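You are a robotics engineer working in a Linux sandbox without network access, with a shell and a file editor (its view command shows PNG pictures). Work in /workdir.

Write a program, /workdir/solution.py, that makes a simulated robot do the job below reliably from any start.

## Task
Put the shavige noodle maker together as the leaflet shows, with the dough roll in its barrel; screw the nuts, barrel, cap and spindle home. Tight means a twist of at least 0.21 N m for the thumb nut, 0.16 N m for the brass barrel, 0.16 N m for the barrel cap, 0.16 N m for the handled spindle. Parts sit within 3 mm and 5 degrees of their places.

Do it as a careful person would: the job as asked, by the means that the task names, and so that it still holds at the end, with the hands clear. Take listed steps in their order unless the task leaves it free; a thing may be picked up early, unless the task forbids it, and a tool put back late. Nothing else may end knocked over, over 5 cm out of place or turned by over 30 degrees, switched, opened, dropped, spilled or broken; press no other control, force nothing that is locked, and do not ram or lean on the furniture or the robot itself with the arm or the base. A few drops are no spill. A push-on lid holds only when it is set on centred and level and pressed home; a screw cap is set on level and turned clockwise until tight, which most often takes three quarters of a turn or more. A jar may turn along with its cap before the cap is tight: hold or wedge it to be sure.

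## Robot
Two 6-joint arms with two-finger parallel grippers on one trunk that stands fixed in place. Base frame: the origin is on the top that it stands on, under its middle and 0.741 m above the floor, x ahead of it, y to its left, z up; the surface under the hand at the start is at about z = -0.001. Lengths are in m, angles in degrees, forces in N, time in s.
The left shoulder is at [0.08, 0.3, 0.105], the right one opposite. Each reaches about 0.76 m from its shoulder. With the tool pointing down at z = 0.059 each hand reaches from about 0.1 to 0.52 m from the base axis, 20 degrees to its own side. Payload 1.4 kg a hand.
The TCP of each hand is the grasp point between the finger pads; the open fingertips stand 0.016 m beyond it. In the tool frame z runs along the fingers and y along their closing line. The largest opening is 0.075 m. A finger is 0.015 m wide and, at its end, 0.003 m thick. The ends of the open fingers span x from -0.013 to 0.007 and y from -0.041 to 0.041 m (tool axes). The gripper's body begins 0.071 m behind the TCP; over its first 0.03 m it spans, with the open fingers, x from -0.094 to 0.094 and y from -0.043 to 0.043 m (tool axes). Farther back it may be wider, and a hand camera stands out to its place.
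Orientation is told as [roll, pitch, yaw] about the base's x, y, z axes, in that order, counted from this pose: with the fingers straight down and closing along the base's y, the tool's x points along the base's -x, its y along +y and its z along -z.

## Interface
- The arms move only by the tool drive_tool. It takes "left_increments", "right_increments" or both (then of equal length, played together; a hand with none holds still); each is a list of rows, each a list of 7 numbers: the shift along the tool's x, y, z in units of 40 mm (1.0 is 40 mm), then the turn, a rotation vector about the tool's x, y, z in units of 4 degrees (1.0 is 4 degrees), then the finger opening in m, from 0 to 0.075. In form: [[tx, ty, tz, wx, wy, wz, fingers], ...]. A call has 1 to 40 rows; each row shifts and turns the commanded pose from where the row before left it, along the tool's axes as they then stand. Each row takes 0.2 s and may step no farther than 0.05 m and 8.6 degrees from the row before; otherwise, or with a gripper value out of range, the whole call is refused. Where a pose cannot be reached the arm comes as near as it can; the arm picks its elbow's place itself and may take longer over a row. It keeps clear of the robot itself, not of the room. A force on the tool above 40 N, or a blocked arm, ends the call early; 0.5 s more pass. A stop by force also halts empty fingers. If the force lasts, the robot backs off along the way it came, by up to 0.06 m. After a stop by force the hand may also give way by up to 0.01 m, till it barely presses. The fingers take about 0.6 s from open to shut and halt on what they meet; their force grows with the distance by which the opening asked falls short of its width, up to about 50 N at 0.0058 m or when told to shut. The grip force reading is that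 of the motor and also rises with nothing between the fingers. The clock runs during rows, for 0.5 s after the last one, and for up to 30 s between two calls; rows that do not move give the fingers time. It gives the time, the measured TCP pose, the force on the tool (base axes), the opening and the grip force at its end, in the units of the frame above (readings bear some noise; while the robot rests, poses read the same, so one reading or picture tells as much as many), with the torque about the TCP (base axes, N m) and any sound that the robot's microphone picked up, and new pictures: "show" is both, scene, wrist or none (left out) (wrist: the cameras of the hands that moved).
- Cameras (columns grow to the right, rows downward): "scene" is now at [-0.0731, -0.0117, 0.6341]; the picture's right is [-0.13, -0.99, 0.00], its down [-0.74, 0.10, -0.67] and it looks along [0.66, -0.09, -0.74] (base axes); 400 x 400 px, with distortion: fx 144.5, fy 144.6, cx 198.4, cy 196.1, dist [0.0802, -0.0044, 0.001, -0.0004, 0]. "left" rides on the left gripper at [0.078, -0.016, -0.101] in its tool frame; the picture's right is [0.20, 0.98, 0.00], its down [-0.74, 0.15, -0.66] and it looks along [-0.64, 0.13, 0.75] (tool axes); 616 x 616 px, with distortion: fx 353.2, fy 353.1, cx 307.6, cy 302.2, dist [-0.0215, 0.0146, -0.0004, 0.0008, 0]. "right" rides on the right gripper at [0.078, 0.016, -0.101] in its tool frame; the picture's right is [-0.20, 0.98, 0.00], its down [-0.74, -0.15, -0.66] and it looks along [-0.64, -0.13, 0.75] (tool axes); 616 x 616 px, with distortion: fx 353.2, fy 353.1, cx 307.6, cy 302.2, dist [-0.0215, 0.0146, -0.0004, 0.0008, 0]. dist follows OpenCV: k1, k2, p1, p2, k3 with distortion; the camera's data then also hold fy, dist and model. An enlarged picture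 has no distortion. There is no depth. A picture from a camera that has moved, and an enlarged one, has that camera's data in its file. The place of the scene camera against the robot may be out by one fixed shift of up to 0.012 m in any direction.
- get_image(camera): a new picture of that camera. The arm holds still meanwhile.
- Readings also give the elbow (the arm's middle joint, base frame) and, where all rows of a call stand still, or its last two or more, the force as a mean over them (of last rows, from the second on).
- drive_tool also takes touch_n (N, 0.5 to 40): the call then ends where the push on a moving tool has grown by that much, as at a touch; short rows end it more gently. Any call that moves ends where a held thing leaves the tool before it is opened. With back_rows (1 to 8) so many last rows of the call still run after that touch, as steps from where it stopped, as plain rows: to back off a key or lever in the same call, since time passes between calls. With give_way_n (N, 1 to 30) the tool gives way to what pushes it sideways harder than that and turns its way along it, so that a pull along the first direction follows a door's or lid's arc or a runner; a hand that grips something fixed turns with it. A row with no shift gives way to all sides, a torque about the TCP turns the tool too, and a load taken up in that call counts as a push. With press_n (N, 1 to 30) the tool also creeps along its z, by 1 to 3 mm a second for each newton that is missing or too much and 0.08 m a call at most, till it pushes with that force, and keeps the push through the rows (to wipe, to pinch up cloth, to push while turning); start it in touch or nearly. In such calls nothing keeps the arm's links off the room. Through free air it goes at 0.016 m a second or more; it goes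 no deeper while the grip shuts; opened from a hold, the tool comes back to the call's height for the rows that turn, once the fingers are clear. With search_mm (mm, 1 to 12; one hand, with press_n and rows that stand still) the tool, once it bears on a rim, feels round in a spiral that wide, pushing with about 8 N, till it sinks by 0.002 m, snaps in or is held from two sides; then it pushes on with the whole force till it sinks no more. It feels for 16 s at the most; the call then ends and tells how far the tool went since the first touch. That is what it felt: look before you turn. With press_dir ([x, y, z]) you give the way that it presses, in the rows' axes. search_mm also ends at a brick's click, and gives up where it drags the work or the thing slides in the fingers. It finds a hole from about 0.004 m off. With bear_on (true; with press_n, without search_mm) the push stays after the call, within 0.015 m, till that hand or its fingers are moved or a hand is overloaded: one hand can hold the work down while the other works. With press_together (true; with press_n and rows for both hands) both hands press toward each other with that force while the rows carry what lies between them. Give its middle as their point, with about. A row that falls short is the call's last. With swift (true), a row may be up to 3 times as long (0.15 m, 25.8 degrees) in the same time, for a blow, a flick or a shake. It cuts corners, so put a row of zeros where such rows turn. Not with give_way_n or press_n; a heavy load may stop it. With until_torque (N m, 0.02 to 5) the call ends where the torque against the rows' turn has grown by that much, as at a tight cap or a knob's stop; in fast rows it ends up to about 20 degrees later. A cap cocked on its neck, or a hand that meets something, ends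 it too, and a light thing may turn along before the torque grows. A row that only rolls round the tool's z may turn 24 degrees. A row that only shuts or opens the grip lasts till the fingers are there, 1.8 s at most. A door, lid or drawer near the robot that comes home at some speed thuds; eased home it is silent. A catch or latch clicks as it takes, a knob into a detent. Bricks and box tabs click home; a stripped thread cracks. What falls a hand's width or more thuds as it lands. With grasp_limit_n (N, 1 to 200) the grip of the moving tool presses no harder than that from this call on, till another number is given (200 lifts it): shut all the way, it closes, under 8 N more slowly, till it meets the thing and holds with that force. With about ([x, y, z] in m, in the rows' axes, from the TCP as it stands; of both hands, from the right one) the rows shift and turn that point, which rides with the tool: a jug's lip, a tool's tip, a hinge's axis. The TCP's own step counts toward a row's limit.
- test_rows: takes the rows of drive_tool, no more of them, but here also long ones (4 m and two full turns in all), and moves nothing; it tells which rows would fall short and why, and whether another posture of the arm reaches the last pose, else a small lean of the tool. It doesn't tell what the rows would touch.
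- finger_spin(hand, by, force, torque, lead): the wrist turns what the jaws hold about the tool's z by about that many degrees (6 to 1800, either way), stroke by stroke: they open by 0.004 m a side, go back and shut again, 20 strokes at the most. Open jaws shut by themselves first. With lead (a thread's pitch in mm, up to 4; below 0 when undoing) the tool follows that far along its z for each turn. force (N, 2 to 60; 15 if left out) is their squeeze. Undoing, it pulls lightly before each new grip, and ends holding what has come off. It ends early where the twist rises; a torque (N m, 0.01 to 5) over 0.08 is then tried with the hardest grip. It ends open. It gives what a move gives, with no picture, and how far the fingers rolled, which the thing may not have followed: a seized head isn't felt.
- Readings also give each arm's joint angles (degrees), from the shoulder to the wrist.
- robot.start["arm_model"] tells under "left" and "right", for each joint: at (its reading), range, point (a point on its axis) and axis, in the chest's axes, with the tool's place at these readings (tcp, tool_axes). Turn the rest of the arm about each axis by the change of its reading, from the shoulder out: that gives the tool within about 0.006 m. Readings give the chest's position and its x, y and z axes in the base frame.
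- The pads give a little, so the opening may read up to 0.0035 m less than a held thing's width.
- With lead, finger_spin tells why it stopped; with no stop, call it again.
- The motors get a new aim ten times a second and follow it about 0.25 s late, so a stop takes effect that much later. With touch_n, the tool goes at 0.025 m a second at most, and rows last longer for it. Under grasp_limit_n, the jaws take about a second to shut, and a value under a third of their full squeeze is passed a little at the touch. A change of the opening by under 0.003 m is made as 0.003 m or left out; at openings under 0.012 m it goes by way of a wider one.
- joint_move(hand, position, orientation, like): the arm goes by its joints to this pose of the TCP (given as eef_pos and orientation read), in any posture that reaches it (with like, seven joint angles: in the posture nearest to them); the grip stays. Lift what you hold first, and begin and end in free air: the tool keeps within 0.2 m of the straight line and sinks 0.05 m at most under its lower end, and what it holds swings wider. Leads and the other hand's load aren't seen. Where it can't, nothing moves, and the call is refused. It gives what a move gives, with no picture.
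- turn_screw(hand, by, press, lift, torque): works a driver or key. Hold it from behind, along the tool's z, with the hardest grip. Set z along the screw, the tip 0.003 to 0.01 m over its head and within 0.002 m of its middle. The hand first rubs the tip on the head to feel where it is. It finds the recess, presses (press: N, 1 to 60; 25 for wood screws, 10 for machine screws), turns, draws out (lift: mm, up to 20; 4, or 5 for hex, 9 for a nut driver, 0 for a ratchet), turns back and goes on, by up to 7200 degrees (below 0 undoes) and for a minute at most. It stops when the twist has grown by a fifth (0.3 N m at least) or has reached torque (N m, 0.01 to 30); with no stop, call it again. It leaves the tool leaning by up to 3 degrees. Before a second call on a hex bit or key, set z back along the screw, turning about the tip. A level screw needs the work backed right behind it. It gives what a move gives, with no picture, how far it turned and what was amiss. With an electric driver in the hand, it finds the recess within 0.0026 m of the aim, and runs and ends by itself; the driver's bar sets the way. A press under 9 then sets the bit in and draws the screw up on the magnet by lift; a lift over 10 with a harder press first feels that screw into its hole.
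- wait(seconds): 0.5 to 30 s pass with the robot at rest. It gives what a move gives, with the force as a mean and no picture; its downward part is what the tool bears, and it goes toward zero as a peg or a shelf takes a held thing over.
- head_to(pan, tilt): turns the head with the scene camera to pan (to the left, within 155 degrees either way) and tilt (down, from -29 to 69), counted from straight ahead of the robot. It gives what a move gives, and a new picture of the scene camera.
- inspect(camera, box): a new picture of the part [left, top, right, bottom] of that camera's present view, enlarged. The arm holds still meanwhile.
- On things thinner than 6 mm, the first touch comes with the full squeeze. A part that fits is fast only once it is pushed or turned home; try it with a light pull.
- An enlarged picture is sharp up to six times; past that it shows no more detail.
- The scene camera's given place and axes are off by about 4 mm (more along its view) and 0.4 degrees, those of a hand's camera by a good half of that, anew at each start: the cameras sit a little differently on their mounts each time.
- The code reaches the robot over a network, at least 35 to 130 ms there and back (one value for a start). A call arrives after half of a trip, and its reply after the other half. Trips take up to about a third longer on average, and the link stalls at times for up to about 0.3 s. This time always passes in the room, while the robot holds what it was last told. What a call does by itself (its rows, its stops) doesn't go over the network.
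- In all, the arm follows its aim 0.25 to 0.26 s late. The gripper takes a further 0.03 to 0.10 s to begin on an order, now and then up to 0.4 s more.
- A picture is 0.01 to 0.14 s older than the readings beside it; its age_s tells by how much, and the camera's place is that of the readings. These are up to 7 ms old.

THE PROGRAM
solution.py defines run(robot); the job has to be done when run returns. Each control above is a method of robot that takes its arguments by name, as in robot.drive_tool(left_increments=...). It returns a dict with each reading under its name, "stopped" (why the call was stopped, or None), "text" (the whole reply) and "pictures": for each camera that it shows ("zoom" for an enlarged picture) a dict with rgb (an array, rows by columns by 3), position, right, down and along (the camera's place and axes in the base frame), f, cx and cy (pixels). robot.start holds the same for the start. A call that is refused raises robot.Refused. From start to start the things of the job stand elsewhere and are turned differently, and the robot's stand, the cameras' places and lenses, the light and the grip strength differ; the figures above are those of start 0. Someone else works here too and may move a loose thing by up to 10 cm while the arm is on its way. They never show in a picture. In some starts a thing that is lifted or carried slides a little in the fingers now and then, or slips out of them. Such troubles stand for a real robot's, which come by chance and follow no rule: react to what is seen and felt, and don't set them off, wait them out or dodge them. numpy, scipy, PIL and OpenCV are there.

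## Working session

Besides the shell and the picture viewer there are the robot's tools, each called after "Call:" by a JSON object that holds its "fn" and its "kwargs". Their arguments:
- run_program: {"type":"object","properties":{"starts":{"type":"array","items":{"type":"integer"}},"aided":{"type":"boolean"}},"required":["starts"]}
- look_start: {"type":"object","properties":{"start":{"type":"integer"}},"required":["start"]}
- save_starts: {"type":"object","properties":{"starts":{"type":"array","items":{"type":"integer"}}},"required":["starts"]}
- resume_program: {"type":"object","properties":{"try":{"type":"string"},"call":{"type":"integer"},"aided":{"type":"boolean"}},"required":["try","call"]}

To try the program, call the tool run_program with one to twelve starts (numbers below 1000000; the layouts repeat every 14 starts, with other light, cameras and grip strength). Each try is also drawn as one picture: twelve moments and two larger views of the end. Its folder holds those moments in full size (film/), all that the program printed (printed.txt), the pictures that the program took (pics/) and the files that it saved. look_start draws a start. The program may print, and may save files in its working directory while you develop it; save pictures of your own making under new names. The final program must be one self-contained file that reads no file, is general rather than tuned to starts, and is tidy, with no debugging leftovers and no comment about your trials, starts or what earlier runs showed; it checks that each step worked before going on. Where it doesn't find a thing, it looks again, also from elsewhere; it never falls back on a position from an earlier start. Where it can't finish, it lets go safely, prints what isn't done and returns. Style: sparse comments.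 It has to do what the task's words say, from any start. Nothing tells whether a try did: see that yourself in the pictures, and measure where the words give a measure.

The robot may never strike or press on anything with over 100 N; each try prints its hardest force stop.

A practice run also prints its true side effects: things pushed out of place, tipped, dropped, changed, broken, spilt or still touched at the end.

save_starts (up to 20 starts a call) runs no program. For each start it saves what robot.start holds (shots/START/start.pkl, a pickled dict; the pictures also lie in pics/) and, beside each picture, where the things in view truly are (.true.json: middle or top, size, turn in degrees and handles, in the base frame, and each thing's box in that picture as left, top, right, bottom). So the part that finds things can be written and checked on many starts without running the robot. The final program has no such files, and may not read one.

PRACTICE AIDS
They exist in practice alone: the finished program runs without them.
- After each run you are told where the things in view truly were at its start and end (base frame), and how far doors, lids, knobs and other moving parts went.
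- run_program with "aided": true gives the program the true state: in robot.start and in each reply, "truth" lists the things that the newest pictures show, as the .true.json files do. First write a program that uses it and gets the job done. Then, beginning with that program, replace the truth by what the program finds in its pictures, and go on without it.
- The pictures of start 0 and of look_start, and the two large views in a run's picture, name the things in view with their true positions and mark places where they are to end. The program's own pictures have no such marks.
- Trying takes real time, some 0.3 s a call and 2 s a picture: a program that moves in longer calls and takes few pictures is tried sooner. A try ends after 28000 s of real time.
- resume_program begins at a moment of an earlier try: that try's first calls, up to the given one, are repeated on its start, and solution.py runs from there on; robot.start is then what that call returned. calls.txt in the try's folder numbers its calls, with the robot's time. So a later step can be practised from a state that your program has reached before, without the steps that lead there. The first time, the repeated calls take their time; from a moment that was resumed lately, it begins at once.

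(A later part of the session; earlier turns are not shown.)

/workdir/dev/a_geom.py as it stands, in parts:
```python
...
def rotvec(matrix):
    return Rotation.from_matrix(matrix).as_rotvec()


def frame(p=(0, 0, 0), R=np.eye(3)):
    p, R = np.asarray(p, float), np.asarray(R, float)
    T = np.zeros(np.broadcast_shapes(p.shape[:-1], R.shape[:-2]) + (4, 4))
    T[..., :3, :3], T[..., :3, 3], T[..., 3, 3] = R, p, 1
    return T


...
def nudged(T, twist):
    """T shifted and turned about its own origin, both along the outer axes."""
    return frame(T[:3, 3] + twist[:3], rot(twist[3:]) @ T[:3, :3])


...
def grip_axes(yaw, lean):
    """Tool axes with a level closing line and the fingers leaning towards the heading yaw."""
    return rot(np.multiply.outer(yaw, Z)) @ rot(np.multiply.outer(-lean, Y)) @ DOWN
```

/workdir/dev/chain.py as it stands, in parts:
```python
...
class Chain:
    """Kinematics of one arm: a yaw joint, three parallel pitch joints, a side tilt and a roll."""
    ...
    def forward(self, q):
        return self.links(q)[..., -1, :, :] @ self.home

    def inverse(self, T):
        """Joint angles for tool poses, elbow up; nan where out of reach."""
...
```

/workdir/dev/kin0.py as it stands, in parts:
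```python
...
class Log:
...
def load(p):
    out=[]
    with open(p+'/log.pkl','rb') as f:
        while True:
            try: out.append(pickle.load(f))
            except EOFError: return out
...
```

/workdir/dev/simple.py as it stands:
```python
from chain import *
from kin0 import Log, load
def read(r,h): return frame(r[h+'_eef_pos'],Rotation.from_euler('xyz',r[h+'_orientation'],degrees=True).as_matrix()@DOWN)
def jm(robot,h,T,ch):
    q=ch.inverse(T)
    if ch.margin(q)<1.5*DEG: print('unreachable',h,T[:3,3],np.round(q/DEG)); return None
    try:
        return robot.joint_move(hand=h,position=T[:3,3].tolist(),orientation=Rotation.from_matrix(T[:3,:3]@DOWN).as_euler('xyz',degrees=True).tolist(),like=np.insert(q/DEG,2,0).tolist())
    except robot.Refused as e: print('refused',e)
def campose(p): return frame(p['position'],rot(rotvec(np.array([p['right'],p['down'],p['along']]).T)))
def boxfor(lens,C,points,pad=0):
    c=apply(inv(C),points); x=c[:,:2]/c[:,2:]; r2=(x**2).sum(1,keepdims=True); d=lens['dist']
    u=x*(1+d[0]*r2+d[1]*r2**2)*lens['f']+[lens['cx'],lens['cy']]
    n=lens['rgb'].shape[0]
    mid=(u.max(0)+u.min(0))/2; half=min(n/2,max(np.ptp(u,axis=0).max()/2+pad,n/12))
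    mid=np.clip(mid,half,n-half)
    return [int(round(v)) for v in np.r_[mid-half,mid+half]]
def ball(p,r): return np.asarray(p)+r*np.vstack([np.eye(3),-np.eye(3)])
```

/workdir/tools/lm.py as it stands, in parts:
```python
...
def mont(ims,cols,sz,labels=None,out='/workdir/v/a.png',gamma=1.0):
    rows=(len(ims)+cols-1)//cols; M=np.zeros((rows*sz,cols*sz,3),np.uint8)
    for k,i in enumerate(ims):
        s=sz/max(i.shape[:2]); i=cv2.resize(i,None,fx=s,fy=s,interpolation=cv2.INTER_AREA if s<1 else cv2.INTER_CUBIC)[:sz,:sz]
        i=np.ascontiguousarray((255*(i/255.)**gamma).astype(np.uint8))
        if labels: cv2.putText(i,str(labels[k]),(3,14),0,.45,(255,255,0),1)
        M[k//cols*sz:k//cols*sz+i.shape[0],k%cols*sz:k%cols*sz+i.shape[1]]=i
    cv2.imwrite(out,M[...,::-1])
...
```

View /workdir/start0/pics/000_scene.png

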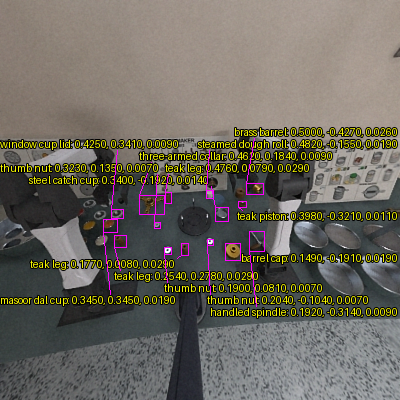

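```bash
cd /workdir && ls v pics shots/0 shots/0/pics runs/003_start0 runs/003_start0/pics | head -120; cat tools/lm.py tools/mont.py; python3 -c "
import json
d=json.load(open('shots/0/pics/'+[f for f in __import__('os').listdir('shots/0/pics') if 'scene' in f and 'true' in f][0]))
print(json.dumps(d)[:3000])"
```

```text
pics:

runs/003_start0:
calls.txt
film
film.png
pics
printed.txt
solution.py

runs/003_start0/pics:
000_left.json
000_left.png
000_right.json
000_right.png
000_scene.json
000_scene.png
001_zoom.json
001_zoom.png
002_zoom.json
002_zoom.png
003_zoom.json
003_zoom.png
004_zoom.json
004_zoom.png
005_zoom.json
005_zoom.png
006_zoom.json
006_zoom.png
007_zoom.json
007_zoom.png
008_zoom.json
008_zoom.png
009_zoom.json
009_zoom.png

shots/0:
pics
start.pkl

shots/0/pics:
000_left.json
000_left.png
000_left.true.json
000_right.json
000_right.png
000_right.true.json
000_scene.json
000_scene.png
000_scene.true.json

v:
a.png
# montage of pictures in a log: lm.py run cols size idx...
import sys; sys.path.insert(0,'/workdir/dev')
from kin0 import load
import numpy as np, cv2
def mont(ims,cols,sz,labels=None,out='/workdir/v/a.png',gamma=1.0):
    rows=(len(ims)+cols-1)//cols; M=np.zeros((rows*sz,cols*sz,3),np.uint8)
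    for k,i in enumerate(ims):
        s=sz/max(i.shape[:2]); i=cv2.resize(i,None,fx=s,fy=s,interpolation=cv2.INTER_AREA if s<1 else cv2.INTER_CUBIC)[:sz,:sz]
        i=np.ascontiguousarray((255*(i/255.)**gamma).astype(np.uint8))
        if labels: cv2.putText(i,str(labels[k]),(3,14),0,.45,(255,255,0),1)
        M[k//cols*sz:k//cols*sz+i.shape[0],k%cols*sz:k%cols*sz+i.shape[1]]=i
    cv2.imwrite(out,M[...,::-1])
if __name__=='__main__':
    L=load('/workdir/runs/'+sys.argv[1]); Zs=[r['pictures']['zoom']['rgb'] for n,k,r in L if n=='inspect']
    idx=[]
    for a in sys.argv[4:]:
        idx+=list(range(int(a.split('-')[0]),int(a.split('-')[-1])+1))
    idx=[i for i in idx if i<len(Zs)]
    mont([Zs[i] for i in idx],int(sys.argv[2]),int(sys.argv[3]),idx,gamma=0.75); print(len(Zs))
import sys
from PIL import Image, ImageDraw
out=sys.argv[1]; cols=int(sys.argv[2]); sz=int(sys.argv[3]); fs=sys.argv[4:]
ims=[Image.open(f).convert('RGB') for f in fs]
ims=[i.resize((sz,int(sz*i.height/i.width)),Image.LANCZOS) for i in ims]
h=max(i.height for i in ims)
rows=(len(ims)+cols-1)//cols
M=Image.new('RGB',(cols*sz,rows*h))
for k,i in enumerate(ims):
    ImageDraw.Draw(i).text((3,3),'/'.join(fs[k].split('/')[-3:]).replace('/pics','').replace('.png',''),fill=(255,255,0))
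    M.paste(i,((k%cols)*sz,(k//cols)*h))
M.save(out)
{"time_s": 0.0, "things": [{"name": "steel catch cup", "centre": [0.34, -0.192, 0.014], "size": [0.062, 0.062, 0.03], "yaw": 87.0, "tilt": 0, "foot_top_z": [-0.001, 0.029], "box": [215, 207, 228, 221]}, {"name": "teak leg", "centre": [0.177, 0.008, 0.029], "size": [0.024, 0.023, 0.06], "yaw": 170.0, "tilt": 0, "foot_top_z": [-0.001, 0.059], "box": [181, 243, 188, 255]}, {"name": "teak leg", "centre": [0.254, 0.278, 0.029], "size": [0.024, 0.023, 0.06], "yaw": -34.0, "tilt": 0, "foot_top_z": [-0.001, 0.059], "box": [114, 235, 126, 247]}, {"name": "teak leg", "centre": [0.476, 0.079, 0.029], "size": [0.024, 0.023, 0.06], "yaw": -93.0, "tilt": 0, "foot_top_z": [-0.001, 0.059], "box": [165, 192, 171, 203]}, {"name": "three-armed collar", "centre": [0.462, 0.184, 0.009], "size": [0.14, 0.125, 0.02], "yaw": 80.0, "tilt": 0, "foot_top_z": [-0.001, 0.019], "box": [139, 195, 164, 214]}, {"name": "noodle sieve", "centre": [0.323, -0.452, 0.005], "size": [0.041, 0.041, 0.012], "yaw": -163.0, "tilt": 0, "foot_top_z": [-0.001, 0.011]}, {"name": "steamed dough roll", "centre": [0.482, -0.155, 0.019], "size": [0.038, 0.038, 0.036], "yaw": 80.0, "tilt": 8, "foot_top_z": [-0.002, 0.04], "box": [206, 190, 213, 198]}, {"name": "teak piston", "centre": [0.398, -0.321, 0.011], "size": [0.041, 0.041, 0.026], "yaw": 92.0, "tilt": 0, "foot_top_z": [-0.001, 0.024], "box": [238, 201, 246, 207]}, {"name": "thumb nut", "centre": [0.19, 0.081, 0.007], "size": [0.028, 0.027, 0.016], "yaw": 49.0, "tilt": 0, "foot_top_z": [-0.001, 0.015], "box": [164, 247, 171, 254]}, {"name": "thumb nut", "centre": [0.323, 0.135, 0.007], "size": [0.028, 0.027, 0.016], "yaw": 34.0, "tilt": 0, "foot_top_z": [-0.001, 0.015], "box": [154, 222, 160, 228]}, {"name": "thumb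 nut", "centre": [0.204, -0.104, 0.007], "size": [0.028, 0.027, 0.016], "yaw": -110.0, "tilt": 0, "foot_top_z": [-0.001, 0.015], "box": [207, 239, 213, 245]}, {"name": "brass barrel", "centre": [0.5, -0.427, 0.026], "size": [0.059, 0.059, 0.075], "yaw": -151.0, "tilt": 95, "foot_top_z": [-0.006, 0.059], "box": [246, 183, 263, 194]}, {"name": "barrel cap", "centre": [0.149, -0.191, 0.019], "size": [0.059, 0.059, 0.041], "yaw": -68.0, "tilt": 0, "foot_top_z": [-0.001, 0.04], "box": [225, 243, 240, 260]}, {"name": "handled spindle", "centre": [0.192, -0.314, 0.009], "size": [0.104, 0.02, 0.077], "yaw": -76.0, "tilt": 90, "foot_top_z": [-0.001, 0.019], "box": [249, 231, 264, 251]}, {"name": "masoor dal cup", "centre": [0.345, 0.345, 0.019], "size": [0.046, 0.046, 0.04], "yaw": 87.0, "tilt": 0, "foot_top_z": [-0.001, 0.039], "box": [103, 219, 117, 232]}, {"name": "window cup lid", "centre": [0.425, 0.341, 0.009], "size": [0.052, 0.051, 0.02], "yaw": 87.0, "tilt": 0, "foot_top_z": [-0.001, 0.019], "box": [111, 209, 123, 218]}]}
```

```bash
cd /workdir && python3 tools/lm.py 006_start0 5 300 0 17 26 27 29 36 40 59 62 65 68 74 75 77 78 12 13 14 15 16
```

```text
105
```

View /workdir/v/a.png

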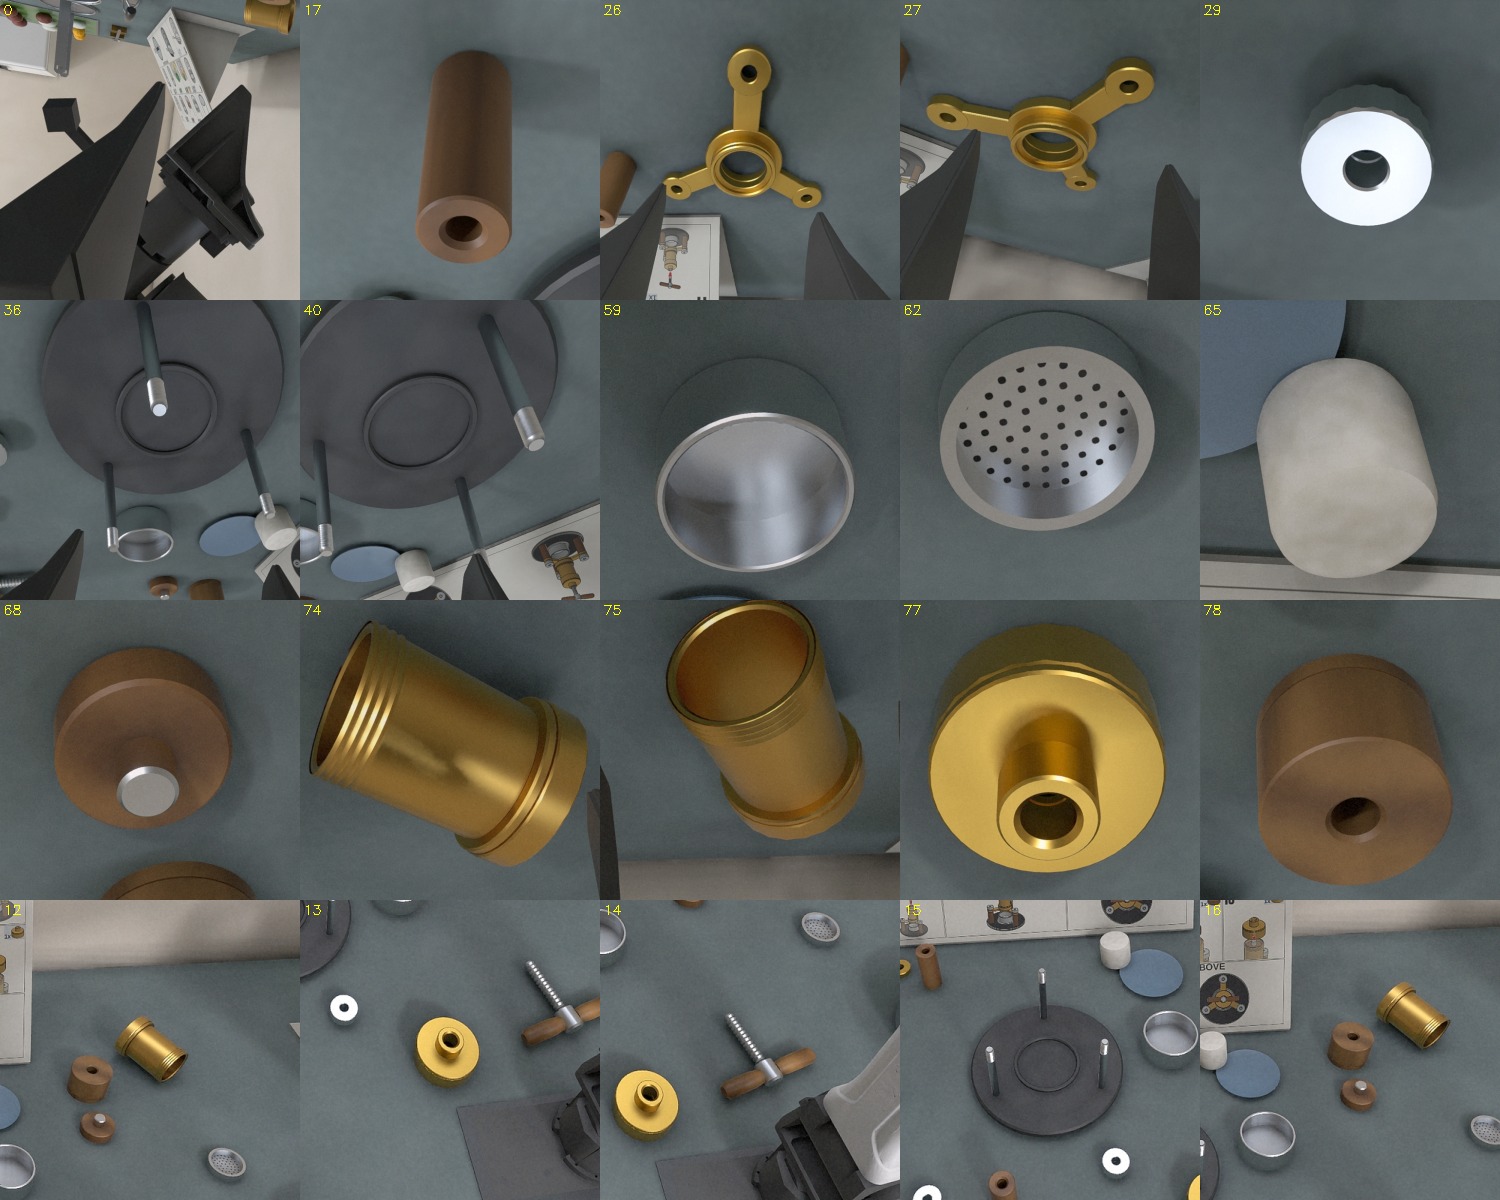

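View /workdir/start0/pics/000_right.png

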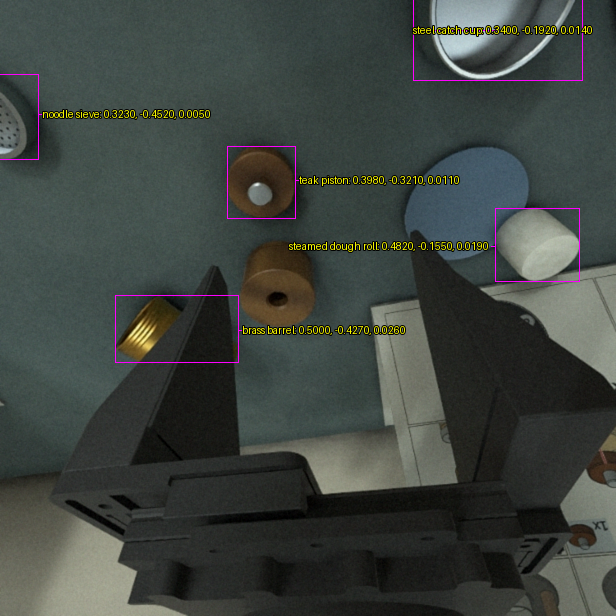

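```bash
cd /workdir && cat > solution.py <<'EOF'
import sys, pickle; sys.path.insert(0,'/workdir/dev')
from simple import *
def rows(A,B,n,w):
    out=[]; g=gap(A,B); P=[nudged(A,g*i/n) for i in range(n+1)]
    for a,b in zip(P,P[1:]):
        D=inv(a)@b; out.append([*map(float,D[:3,3]/.04),*map(float,rotvec(D[:3,:3])/DEG/4),w])
    return out
def run(robot):
    robot=Log(robot); s=robot.start; H=('left','right')
    ch={h:Chain(s['arm_model'][h],s['chest position']) for h in H}
    rng=np.random.default_rng(0); rec=[]
    for r0,z,lean in ((0.28,0.16,15),(0.42,0.2,35),(0.2,0.15,5)):
        aim={}
        for h,y in zip(H,(.3,-.3)):
            aim[h]=frame((0.06+r0,y,z),grip_axes(0.,lean*DEG)); r=jm(robot,h,aim[h],ch[h])
        q0={h:ch[h].inverse(aim[h]) for h in H}; q=dict(q0)
        r=robot.wait(seconds=0.5); rec.append((dict(q),r,'jm'))
        for i in range(30):
            size=[3,1,0.3][i%3]*DEG; k={}; n=1+(i%6==0)*3+(i%3==0)
            for h in H:
                q[h]=(q0[h] if i%3==0 else q[h])+rng.uniform(-1,1,6)*size
                T=ch[h].forward(q[h]); k[h+'_increments']=rows(aim[h],T,n,0.05); aim[h]=T
            r=robot.drive_tool(**k); rec.append((dict(q),r,n))
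            if i%10==0: r=robot.wait(seconds=2); rec.append((dict(q),r,'wait'))
    pickle.dump(rec,open('rec.pkl','wb'))
EOF
```

```text
(no output)
```

Call:
{"fn": "run_program", "kwargs": {"starts": [0,1,2], "aided": true}}

```text
start 0: the program ran to its end; ended at 126 s after 108 calls; force stops 0; side effects: none; picture: runs/007_start0/film.png
truly, at the start (base frame, m): steel catch cup middle [0.34, -0.192, 0.014], turned 87.0 degrees; teak leg middle [0.177, 0.008, 0.029], turned 170.0 degrees; teak leg middle [0.254, 0.278, 0.029], turned -34.0 degrees; teak leg middle [0.476, 0.079, 0.029], turned -93.0 degrees; three-armed collar middle [0.462, 0.184, 0.009], turned 80.0 degrees; noodle sieve middle [0.323, -0.452, 0.005], turned -163.0 degrees; steamed dough roll middle [0.482, -0.155, 0.019], turned 80.0 degrees; teak piston middle [0.398, -0.321, 0.011], turned 92.0 degrees; thumb nut middle [0.19, 0.081, 0.007], turned 49.0 degrees; thumb nut middle [0.323, 0.135, 0.007], turned 34.0 degrees; thumb nut middle [0.204, -0.104, 0.007], turned -110.0 degrees; brass barrel middle [0.5, -0.427, 0.026], turned -151.0 degrees; barrel cap middle [0.149, -0.191, 0.019], turned -68.0 degrees; handled spindle middle [0.192, -0.314, 0.009], turned -76.0 degrees; masoor dal cup middle [0.345, 0.345, 0.019], turned 87.0 degrees; window cup lid middle [0.425, 0.341, 0.009], turned 87.0 degrees
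truly, at the end (base frame, m): steel catch cup middle [0.34, -0.192, 0.014], turned 87.0 degrees; teak leg middle [0.177, 0.008, 0.029], turned 170.0 degrees; teak leg middle [0.254, 0.278, 0.029], turned -34.0 degrees; teak leg middle [0.476, 0.079, 0.029], turned -93.0 degrees; three-armed collar middle [0.462, 0.184, 0.009], turned 80.0 degrees; noodle sieve middle [0.323, -0.452, 0.005], turned -163.0 degrees; steamed dough roll middle [0.482, -0.155, 0.019], turned 80.0 degrees; teak piston middle [0.398, -0.321, 0.011], turned 92.0 degrees; thumb nut middle [0.19, 0.081, 0.007], turned 49.0 degrees; thumb nut middle [0.323, 0.135, 0.007], turned 34.0 degrees; thumb nut middle [0.204, -0.104, 0.007], turned -110.0 degrees; brass barrel middle [0.5, -0.427, 0.026], turned -151.0 degrees; barrel cap middle [0.149, -0.191, 0.019], turned -68.0 degrees; handled spindle middle [0.192, -0.314, 0.009], turned -76.0 degrees; urad dal cup middle [0.265, 0.349, 0.019], turned 87.0 degrees; masoor dal cup middle [0.345, 0.345, 0.019], turned 87.0 degrees

start 1: the program ran to its end; ended at 121 s after 108 calls; force stops 0; side effects: none; picture: runs/007_start1/film.png
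truly, at the start (base frame, m): steel catch cup middle [0.254, -0.679, 0.009], turned 79.0 degrees; teak leg middle [0.469, 0.001, 0.024], turned 70.0 degrees; teak leg middle [0.101, 0.047, 0.024], turned 174.0 degrees; teak leg middle [0.191, -0.098, 0.024], turned -171.0 degrees; three-armed collar middle [0.391, -0.118, 0.004], turned 96.0 degrees; noodle sieve middle [0.143, -0.377, 0.0], turned 71.0 degrees; steamed dough roll middle [0.462, -0.484, 0.014], turned 149.0 degrees; teak piston middle [0.51, -0.654, 0.007], turned 124.0 degrees; thumb nut middle [0.192, -0.224, 0.002], turned 6.0 degrees; thumb nut middle [0.235, -0.035, 0.002], turned -108.0 degrees; thumb nut middle [0.296, 0.015, 0.002], turned 26.0 degrees; brass barrel middle [0.309, -0.558, 0.021], turned 155.0 degrees; barrel cap middle [0.614, -0.607, 0.015], turned 11.0 degrees; handled spindle middle [0.469, -0.578, 0.004], turned -167.0 degrees; chilli powder cup middle [0.397, 0.255, 0.014], turned 94.0 degrees; cardamom cup middle [0.317, 0.25, 0.014], turned 94.0 degrees
truly, at the end (base frame, m): teak leg middle [0.469, 0.001, 0.024], turned 70.0 degrees; teak leg middle [0.101, 0.047, 0.024], turned 174.0 degrees; teak leg middle [0.191, -0.098, 0.024], turned -171.0 degrees; three-armed collar middle [0.391, -0.118, 0.004], turned 96.0 degrees; noodle sieve middle [0.143, -0.377, 0.0], turned 71.0 degrees; teak piston middle [0.51, -0.654, 0.007], turned 124.0 degrees; thumb nut middle [0.192, -0.224, 0.002], turned 6.0 degrees; thumb nut middle [0.235, -0.035, 0.002], turned -108.0 degrees; thumb nut middle [0.296, 0.015, 0.002], turned 26.0 degrees; brass barrel middle [0.309, -0.558, 0.021], turned 155.0 degrees; barrel cap middle [0.614, -0.607, 0.015], turned 11.0 degrees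; handled spindle middle [0.469, -0.578, 0.004], turned -167.0 degrees; mustard seed cup middle [0.238, 0.245, 0.014], turned 94.0 degrees; cardamom cup middle [0.317, 0.25, 0.014], turned 94.0 degrees; cumin cup middle [0.243, 0.166, 0.014], turned 94.0 degrees; press base middle [0.356, -0.303, 0.042], turned -86.0 degrees

start 2: the program ran to its end; ended at 122 s after 108 calls; force stops 0; side effects: none; picture: runs/007_start2/film.png
truly, at the start (base frame, m): steel catch cup middle [0.297, -0.411, 0.01], turned -12.0 degrees; teak leg middle [0.455, -0.182, 0.025], turned 80.0 degrees; teak leg middle [0.162, -0.125, 0.025], turned 62.0 degrees; teak leg middle [0.224, -0.122, 0.025], turned 27.0 degrees; three-armed collar middle [0.432, -0.017, 0.005], turned 174.0 degrees; noodle sieve middle [0.065, -0.455, 0.001], turned 86.0 degrees; steamed dough roll middle [0.21, -0.551, 0.013], turned -131.0 degrees; teak piston middle [0.205, -0.461, 0.008], turned -39.0 degrees; thumb nut middle [0.223, 0.063, 0.003], turned 135.0 degrees; thumb nut middle [0.178, -0.204, 0.003], turned -64.0 degrees; thumb nut middle [0.116, -0.193, 0.003], turned -155.0 degrees; brass barrel middle [0.329, -0.124, 0.023], turned -176.0 degrees; barrel cap middle [0.343, -0.671, 0.016], turned -145.0 degrees; handled spindle middle [0.505, -0.64, 0.005], turned 174.0 degrees; chilli powder cup middle [0.431, 0.285, 0.015], turned 84.0 degrees; cardamom cup middle [0.351, 0.293, 0.015], turned 84.0 degrees
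truly, at the end (base frame, m): steel catch cup middle [0.297, -0.411, 0.01], turned -12.0 degrees; teak leg middle [0.455, -0.182, 0.025], turned 80.0 degrees; teak leg middle [0.162, -0.125, 0.025], turned 62.0 degrees; teak leg middle [0.224, -0.122, 0.025], turned 27.0 degrees; three-armed collar middle [0.432, -0.017, 0.005], turned 174.0 degrees; noodle sieve middle [0.065, -0.455, 0.001], turned 86.0 degrees; teak piston middle [0.205, -0.461, 0.008], turned -39.0 degrees; thumb nut middle [0.223, 0.063, 0.003], turned 135.0 degrees; thumb nut middle [0.178, -0.204, 0.003], turned -64.0 degrees; thumb nut middle [0.116, -0.193, 0.003], turned -155.0 degrees; brass barrel middle [0.329, -0.124, 0.023], turned -176.0 degrees; barrel cap middle [0.343, -0.671, 0.016], turned -145.0 degrees; handled spindle middle [0.505, -0.64, 0.005], turned 174.0 degrees; mustard seed cup middle [0.271, 0.301, 0.015], turned 84.0 degrees; cumin cup middle [0.263, 0.222, 0.015], turned 84.0 degrees; cardamom cup middle [0.351, 0.293, 0.015], turned 84.0 degrees
```

```bash
cd /workdir && cat > /tmp/an.py <<'EOF'
import sys,pickle; sys.path.insert(0,'/workdir/dev')
from dbg import *
import PIL.Image, PIL.ImageDraw
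ims=[]
def plot(x,y,xr,yr,label):
    im=np.full((250,250,3),255,np.uint8); cv2.line(im,(125,0),(125,250),(200,200,200)); cv2.line(im,(0,125),(250,125),(200,200,200)); im[:,0]=0; im[0]=0
    for a,b in zip(x,y): cv2.circle(im,(int(125+125*a/xr),int(125-125*b/yr)),2,(0,0,200),-1)
    cv2.putText(im,label,(3,240),0,.4,(0,0,0)); ims.append(im)
for st in (0,1,2):
    L=load(f'runs/007_start{st}'); s=L[0][2]; rec=pickle.load(open(f'runs/007_start{st}/rec.pkl','rb'))
    for h in ('left','right'):
        ch=Chain(s['arm_model'][h],s['chest position'])
        Q=np.array([ch.inverse(read(r,h)) for q,r,n in rec]); C=np.array([q[h] for q,r,n in rec]); tau=[]
        for q,(c,r,n) in zip(Q,rec):
            T=ch.forward(q); J=np.array([gap(T,ch.forward(q+1e-6*e))/1e-6 for e in np.eye(6)])
            tau.append(J@np.r_[r[h+'_contact_force'],r[h+'_ft_torque']])
        tau=np.array(tau); E=(C-Q); dQ=np.diff(Q,axis=0,prepend=Q[:1])
        kp=[];res=[];dz=[];sg=[];sd=[];t0=[]
        ok=np.array([n not in('jm','wait') for q,r,n in rec])
        for j in range(6):
            p=np.polyfit(E[:,j],tau[:,j],1); kp.append(p[0]); t0.append(p[1]); res.append(np.std(tau[:,j]-np.polyval(p,E[:,j]))/abs(p[0])/DEG)
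            m=ok&(abs(dQ[:,j])>0.15*DEG); p=np.polyfit(np.sign(dQ[m,j]),E[m,j]/DEG,1); dz.append(p[0]); sg.append(p[1]); sd.append(np.std(E[m,j]/DEG-np.polyval(p,np.sign(dQ[m,j]))))
            if st<2: plot(np.arcsinh(dQ[ok,j]/DEG*3),E[ok,j]/DEG,4,1.2,f'{st}{h}{j+1}')
        print(st,h,'kp',np.array(kp),'t0',np.array(t0),'res',np.array(res),'\n   dz',np.array(dz),'sag',np.array(sg),'sd',np.array(sd))
        w=np.array([n=='wait' for q,r,n in rec]); print('   creep',abs(dQ[w]/DEG).max(0))
mont(ims,6,250)
EOF
python3 /tmp/an.py
```

```text
0 left kp [ -38.     10.25 -101.99  -18.64   -5.57   -5.79] t0 [-0.02  0.04 -0.18 -0.12  0.02 -0.01] res [0.31 2.81 0.48 2.39 1.39 0.52] 
   dz [0.18 0.57 0.46 0.59 0.36 0.34] sag [-0.04 -0.11 -0.07 -0.04  0.03 -0.03] sd [0.14 0.17 0.22 0.27 0.29 0.19]
   creep [0.11 0.13 0.07 0.13 0.1  0.11]
0 right kp [-29.58   2.46 -67.81   5.05  -4.53  -4.84] t0 [0.02 0.08 0.1  0.06 0.01 0.  ] res [0.38 9.77 0.62 6.95 1.87 0.68] 
   dz [0.23 0.52 0.41 0.46 0.51 0.46] sag [ 0.08 -0.06 -0.08 -0.04  0.05  0.1 ] sd [0.15 0.22 0.35 0.21 0.17 0.2 ]
   creep [0.09 0.09 0.07 0.07 0.15 0.1 ]
1 left kp [-25.98   6.45 -80.44  -8.22  -7.44  -4.08] t0 [-0.02  0.01 -0.13 -0.12  0.02 -0.01] res [0.41 3.71 0.6  5.04 0.91 0.76] 
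   dz [0.13 0.52 0.3  0.58 0.41 0.36] sag [-0.03 -0.13 -0.03 -0.08 -0.02 -0.05] sd [0.18 0.24 0.3  0.27 0.25 0.2 ]
   creep [0.08 0.09 0.13 0.14 0.12 0.07]
1 right kp [-25.36   3.3  -73.62 -17.1   -3.49  -5.05] t0 [-0.03  0.06 -0.05 -0.04  0.02 -0.01] res [0.45 7.91 0.7  2.34 2.08 0.59] 
   dz [0.16 0.52 0.4  0.61 0.56 0.29] sag [ 0.03 -0.09 -0.07 -0.02 -0.02 -0.02] sd [0.19 0.23 0.28 0.28 0.24 0.18]
   creep [0.03 0.11 0.09 0.1  0.1  0.03]
2 left kp [-25.37  -3.08 -78.61 -18.15  -6.56  -5.58] t0 [-0.03  0.06 -0.09 -0.01  0.02 -0.01] res [0.44 8.45 0.59 2.14 1.06 0.57] 
   dz [0.17 0.52 0.44 0.48 0.37 0.36] sag [-0.   -0.   -0.16 -0.01 -0.01  0.  ] sd [0.16 0.23 0.29 0.3  0.2  0.18]
   creep [0.1  0.06 0.06 0.09 0.11 0.33]
2 right kp [-17.75  -3.82 -76.81   1.31  -5.58  -4.77] t0 [-0.02  0.03 -0.02 -0.06  0.03 -0.  ] res [ 0.71  7.03  0.62 29.89  1.39  0.69] 
   dz [0.2  0.58 0.42 0.4  0.42 0.4 ] sag [ 0.03 -0.08 -0.05 -0.03  0.04  0.06] sd [0.21 0.25 0.37 0.29 0.2  0.21]
   creep [0.06 0.02 0.03 0.02 0.12 0.14]
```

View /workdir/v/a.png

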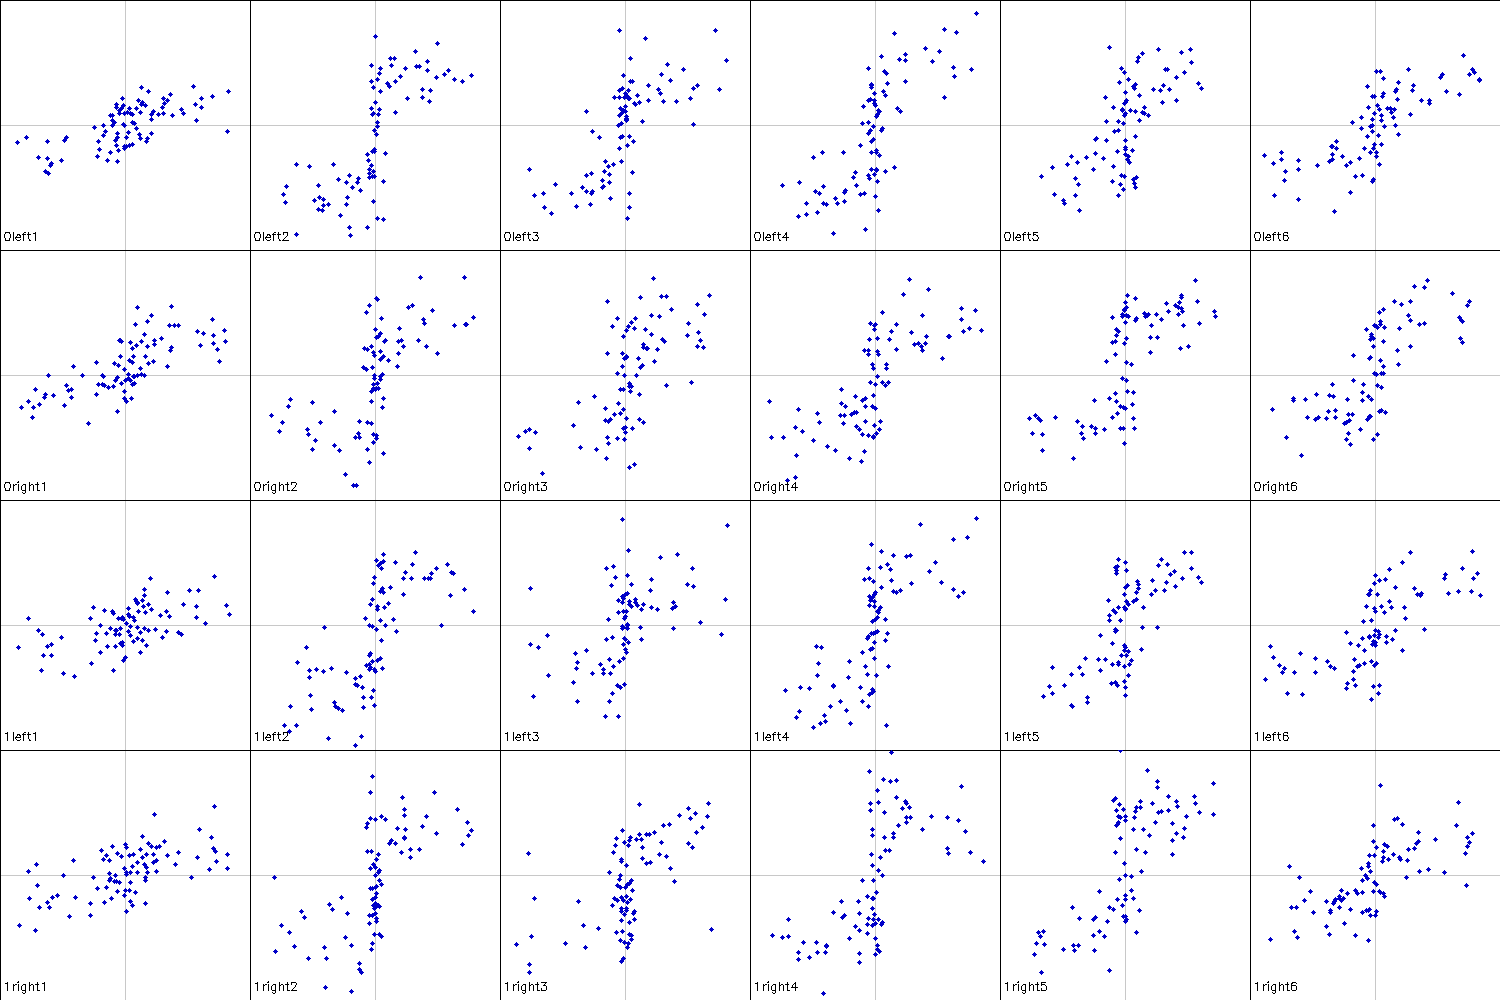

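```bash
cd /workdir && cat > /tmp/an.py <<'EOF'
import sys,pickle; sys.path.insert(0,'/workdir/dev')
from dbg import *
st=0;h='left'
L=load(f'runs/007_start{st}'); s=L[0][2]; rec=pickle.load(open(f'runs/007_start{st}/rec.pkl','rb'))
ch=Chain(s['arm_model'][h],s['chest position'])
Q=np.array([ch.inverse(read(r,h)) for q,r,n in rec]); C=np.array([q[h] for q,r,n in rec]); R=np.array([r[h+'_joint angles'] for q,r,n in rec])[:,Chain.USED]
print((Q/DEG-R).mean(0),(Q/DEG-R).std(0))
dQ=np.diff(Q,axis=0,prepend=Q[:1]); dC=np.diff(C,axis=0,prepend=C[:1])
for i in range(30): print(str(rec[i][2]).ljust(4),*[' '.join('%5.2f'%v for v in a)+' |' for a in (dC[i]/DEG,dQ[i]/DEG,(C-Q)[i]/DEG)],rec[i][1][h+'_contact_force'],rec[i][1][h+'_ft_torque'])
print(rec[3][1]['text'])
EOF
python3 /tmp/an.py
```

```text
[ 0.01 -0.05  0.06 -0.01  0.01  0.01] [0.04 0.05 0.06 0.05 0.04 0.05]
jm    0.00  0.00  0.00  0.00  0.00  0.00 |  0.00  0.00  0.00  0.00  0.00  0.00 | -0.29 -0.49  0.64 -0.84  0.35 -0.58 | [2.3, -0.9, 1.6] [-0.03, 0.09, 0.04]
5     0.82 -1.38 -2.75 -2.90  1.88  2.48 |  0.42 -1.15 -1.55 -3.16  1.88  1.41 |  0.10 -0.72 -0.57 -0.58  0.35  0.49 | [-3.5, 1.3, -4.0] [-0.04, 0.01, -0.08]
wait  0.00  0.00  0.00  0.00  0.00  0.00 | -0.00  0.03 -0.05  0.02 -0.00 -0.00 |  0.10 -0.75 -0.52 -0.60  0.35  0.49 | [-0.4, 0.7, -2.4] [-0.06, 0.05, -0.07]
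1     0.71 -0.93  0.46 -0.65  0.73  0.08 |  0.72 -0.86  0.09 -0.50  0.84  0.47 |  0.10 -0.83 -0.16 -0.76  0.24  0.10 | [4.5, 0.9, 2.1] [-0.07, 0.16, -0.11]
1     0.07 -0.07  0.30  0.29  0.11  0.09 |  0.06 -0.34 -0.12 -0.04 -0.06  0.04 |  0.11 -0.55  0.26 -0.43  0.41  0.15 | [2.6, 0.3, 2.6] [-0.03, 0.09, -0.02]
2    -1.69  4.72  4.60  2.41 -2.29 -3.72 | -1.25  3.69  4.24  1.28 -1.13 -3.04 | -0.34  0.48  0.62  0.70 -0.75 -0.53 | [3.5, -1.6, 2.9] [0.07, -0.02, 0.06]
1    -0.83  0.67  0.57 -0.52  0.75 -0.88 | -1.04  0.91  0.62  0.04  0.11 -1.03 | -0.12  0.23  0.58  0.14 -0.11 -0.39 | [2.0, -1.3, 2.0] [0.0, -0.01, 0.06]
1    -0.06 -0.18 -0.25  0.05 -0.12  0.10 |  0.02  0.02 -0.02  0.00  0.00  0.02 | -0.20  0.02  0.35  0.19 -0.23 -0.30 | [0.4, 0.2, 1.4] [-0.01, 0.02, 0.0]
5     0.62 -0.09 -2.93  0.88 -0.34  4.82 |  0.20  0.02 -1.73  0.39 -0.25  4.01 |  0.22 -0.09 -0.85  0.68 -0.32  0.51 | [-1.1, 1.5, -2.5] [0.05, -0.01, -0.03]
1    -0.17  0.47  0.42  0.86 -0.77  0.46 | -0.06  0.06 -0.30  0.81 -0.73  0.44 |  0.11  0.33 -0.12  0.73 -0.36  0.53 | [1.0, -0.3, 0.1] [0.06, 0.0, -0.02]
1    -0.21  0.28  0.23  0.19 -0.01 -0.16 |  0.02  0.06 -0.05  0.29  0.13  0.22 | -0.12  0.55  0.16  0.63 -0.50  0.15 | [-1.7, 0.4, -1.0] [0.02, -0.07, -0.01]
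2    -2.02 -2.09  0.03 -3.44  1.38 -6.17 | -1.98 -0.83  0.01 -1.93  0.19 -5.73 | -0.16 -0.71  0.18 -0.87  0.68 -0.29 | [5.9, 0.1, 3.0] [-0.01, 0.14, 0.09]
1    -0.31 -0.14  0.93  0.12 -0.48 -0.52 | -0.31 -0.26  0.68 -0.25  0.16 -0.60 | -0.16 -0.60  0.43 -0.50  0.04 -0.21 | [4.4, 0.3, 2.0] [-0.01, 0.06, 0.0]
wait  0.00  0.00  0.00  0.00  0.00  0.00 | -0.02  0.00 -0.00 -0.00 -0.00 -0.02 | -0.14 -0.60  0.43 -0.50  0.05 -0.19 | [4.0, 0.2, 1.7] [-0.01, 0.07, 0.03]
1     0.19  0.04 -0.13 -0.05  0.19  0.08 |  0.18 -0.06  0.02 -0.07  0.11  0.07 | -0.13 -0.50  0.28 -0.49  0.13 -0.19 | [5.3, 0.2, 3.0] [-0.06, 0.11, -0.06]
5     2.32  1.17 -4.23  4.69 -1.53  5.32 |  1.94  0.41 -3.53  3.68 -1.02  4.70 |  0.25  0.26 -0.42  0.53 -0.38  0.44 | [-2.9, 2.0, -2.2] [0.05, -0.08, -0.07]
1     0.89 -0.75  0.73 -0.88 -0.24 -0.14 |  0.99 -0.06  0.11 -0.16 -0.05  0.18 |  0.15 -0.43  0.19 -0.19 -0.57  0.12 | [1.5, 1.0, 1.0] [0.02, 0.0, -0.02]
1     0.23  0.01 -0.09  0.30 -0.11 -0.19 |  0.14 -0.04  0.02  0.02 -0.14 -0.15 |  0.24 -0.38  0.08  0.08 -0.54  0.08 | [1.7, 0.6, 1.5] [0.06, 0.01, 0.02]
2     1.61 -3.24 -0.05 -0.33  2.14 -3.65 |  1.47 -2.88 -0.06  0.02  1.09 -3.31 |  0.37 -0.74  0.09 -0.27  0.51 -0.26 | [2.8, 0.7, 1.3] [-0.04, 0.06, 0.08]
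1     0.05 -0.82  0.96  0.14 -0.99  0.55 |  0.32 -0.98  0.83 -0.14 -0.34  0.21 |  0.10 -0.58  0.23  0.01 -0.13  0.07 | [6.2, 1.1, 4.4] [-0.06, 0.07, -0.03]
1     0.05  0.06  0.28 -0.26 -0.00  0.15 |  0.03 -0.03  0.08  0.04  0.01  0.02 |  0.12 -0.50  0.42 -0.29 -0.14  0.19 | [3.5, 0.4, 2.8] [0.0, 0.01, 0.0]
5    -0.02  2.11  3.39  0.69  2.19 -0.93 | -0.09  1.16  3.47  0.12  1.32 -0.52 |  0.20  0.45  0.34  0.28  0.73 -0.22 | [0.2, -1.0, 1.0] [-0.04, 0.05, 0.06]
1     0.35 -0.36  0.42 -0.08  0.01  0.58 |  0.19 -0.02  0.42 -0.00  0.13  0.08 |  0.36  0.11  0.34  0.21  0.61  0.27 | [1.0, 1.0, 2.3] [-0.06, 0.0, -0.05]
1    -0.19  0.28  0.18 -0.01  0.19  0.06 | -0.02 -0.03  0.28 -0.05  0.14  0.18 |  0.18  0.42  0.24  0.24  0.65  0.16 | [-0.6, 0.6, 1.2] [-0.04, 0.0, 0.0]
wait  0.00  0.00  0.00  0.00  0.00  0.00 |  0.11  0.13 -0.05  0.02  0.10  0.01 |  0.08  0.29  0.29  0.22  0.55  0.15 | [-0.9, 0.8, 0.6] [-0.03, -0.01, -0.08]
2     0.57  1.94 -3.16 -1.97 -0.43 -0.88 |  0.53  1.71 -2.22 -1.11 -0.03 -0.35 |  0.11  0.52 -0.66 -0.64  0.15 -0.39 | [-3.9, 0.8, -3.6] [-0.05, 0.02, -0.01]
1    -0.28 -0.17  0.08 -0.77 -0.19 -1.00 | -0.08  0.23 -0.23 -0.83 -0.07 -0.56 | -0.08  0.12 -0.35 -0.59  0.03 -0.83 | [-2.3, 1.0, -0.8] [0.03, 0.06, 0.06]
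1     0.21 -0.05  0.29  0.28  0.00  0.15 | -0.04 -0.02  0.05 -0.04 -0.13 -0.52 |  0.16  0.10 -0.11 -0.26  0.16 -0.16 | [-2.5, 0.4, -1.1] [0.05, -0.04, 0.06]
5    -2.47 -3.91 -0.94 -1.60 -2.22  2.90 | -1.99 -3.14 -0.41 -1.03 -1.66  2.45 | -0.32 -0.67 -0.64 -0.84 -0.40  0.29 | [-3.5, 0.1, -4.5] [0.03, 0.01, -0.03]
1     0.79  0.17 -0.92  0.42  0.14  0.65 |  0.34 -0.01 -0.90  0.01  0.04  0.70 |  0.13 -0.49 -0.66 -0.43 -0.30  0.24 | [-1.8, 1.3, -4.7] [0.1, -0.04, -0.07]
time: 8.6
left_eef_pos: [0.3576, 0.2975, 0.1792]
left_orientation: [1.4, -21.5, 1.2]
left_contact_force: [4.5, 0.9, 2.1]
left_ft_torque: [-0.07, 0.16, -0.11]
left_width: 0.05
left_gripper_force: 0.1
left_joint angles: [1.4, -3.5, 0.0, 95.7, 66.5, 92.3, 2.4]
left_elbow: [0.0641, 0.3, 0.369]
right_eef_pos: [0.3322, -0.3062, 0.1556]
right_orientation: [-2.2, -11.9, 2.7]
right_contact_force: [0.2, 1.0, 0.2]
right_ft_torque: [0.03, 0.04, -0.03]
right_width: 0.05
right_gripper_force: 0.0
right_joint angles: [0.2, -1.1, 0.0, 97.9, 71.2, 91.7, -2.5]
right_elbow: [0.0748, -0.2999, 0.369]
left joints allow a turn about the tool's z of: [130.0, -120.0]
right joints allow a turn about the tool's z of: [130.0, -120.0]
chest position: [0.0002, 0.0, 0.105]
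chest axes: [[1.0, 0.0, 0.0], [0.0, 1.0, 0.0], [0.0, 0.0, 1.0]]
head pan, tilt: [-7.7, 47.9]
```

```bash
cd /workdir && ls -la --time-style=full-iso runs/007_start*/{rec.pkl,solution.py,film.png} && ls runs/007_start0/film && python3 - <<'EOF'
import sys; sys.path.insert(0,'/workdir/dev')
from dbg import *
L=load('runs/007_start0'); print(sum(r['real'] for n,k,r in L[1:]))
for n,k,r in L[1:12]: print(n,len(k.get('left_increments',[])),r['time'],round(r['real'],2))
s=L[0][2]; ch=Chain(s['arm_model']['right'],s['chest position']); np.set_printoptions(precision=4); print(ch.points,ch.axes,ch.limits/DEG,ch.home,ch.wrist,sep='\n')
EOF
```

```text
-rw-r--r-- 1 agent agent  935784 1970-01-01 00:00:00.000000000 +0000 runs/007_start0/film.png
-rw-r--r-- 1 agent agent  458717 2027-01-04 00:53:53.710974567 +0000 runs/007_start0/rec.pkl
-rw-r--r-- 1 agent agent    1277 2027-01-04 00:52:49.989059182 +0000 runs/007_start0/solution.py
-rw-r--r-- 1 agent agent 1047852 1970-01-01 00:00:00.000000000 +0000 runs/007_start1/film.png
-rw-r--r-- 1 agent agent  458639 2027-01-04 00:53:52.666974517 +0000 runs/007_start1/rec.pkl
-rw-r--r-- 1 agent agent    1277 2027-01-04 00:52:50.080386418 +0000 runs/007_start1/solution.py
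-rw-r--r-- 1 agent agent  980509 1970-01-01 00:00:00.000000000 +0000 runs/007_start2/film.png
-rw-r--r-- 1 agent agent  459521 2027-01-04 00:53:51.594974466 +0000 runs/007_start2/rec.pkl
-rw-r--r-- 1 agent agent    1277 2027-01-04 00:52:49.844572607 +0000 runs/007_start2/solution.py
00_0s.png
01_10s.png
02_21s.png
03_33s.png
04_44s.png
05_56s.png
06_72s.png
07_83s.png
08_94s.png
09_105s.png
10_117s.png
11_126s.png
62.76905035972595
joint_move 0 1.1 0.59
joint_move 0 2.3 0.6
wait 0 3.5 0.5
drive_tool 5 5.1 0.79
wait 0 7.7 1.24
drive_tool 1 8.6 0.44
drive_tool 1 9.4 0.42
drive_tool 2 10.5 0.51
drive_tool 1 11.3 0.54
drive_tool 1 12.2 0.4
drive_tool 5 13.8 0.83
[[ 0.0602 -0.3     0.0641]
 [ 0.0802 -0.3     0.105 ]
 [ 0.0802 -0.3     0.369 ]
 [ 0.3252 -0.3     0.429 ]
 [ 0.3992 -0.3     0.4685]
 [ 0.4344 -0.3     0.429 ]]
[[ 0.  0.  1.]
 [ 0.  1. -0.]
 [ 0.  1. -0.]
 [ 0.  1. -0.]
 [-0. -0. -1.]
 [ 1. -0. -0.]]
[[-148.  173.]
 [ -88.  118.]
 [   2.  175.]
 [ -88.   88.]
 [   2.  178.]
 [-118.  118.]]
[[-0.     -0.      1.      0.5655]
 [ 0.      1.      0.     -0.3001]
 [-1.      0.     -0.      0.385 ]
 [ 0.      0.      0.      1.    ]]
[ 0.3992 -0.3     0.429 ]
```

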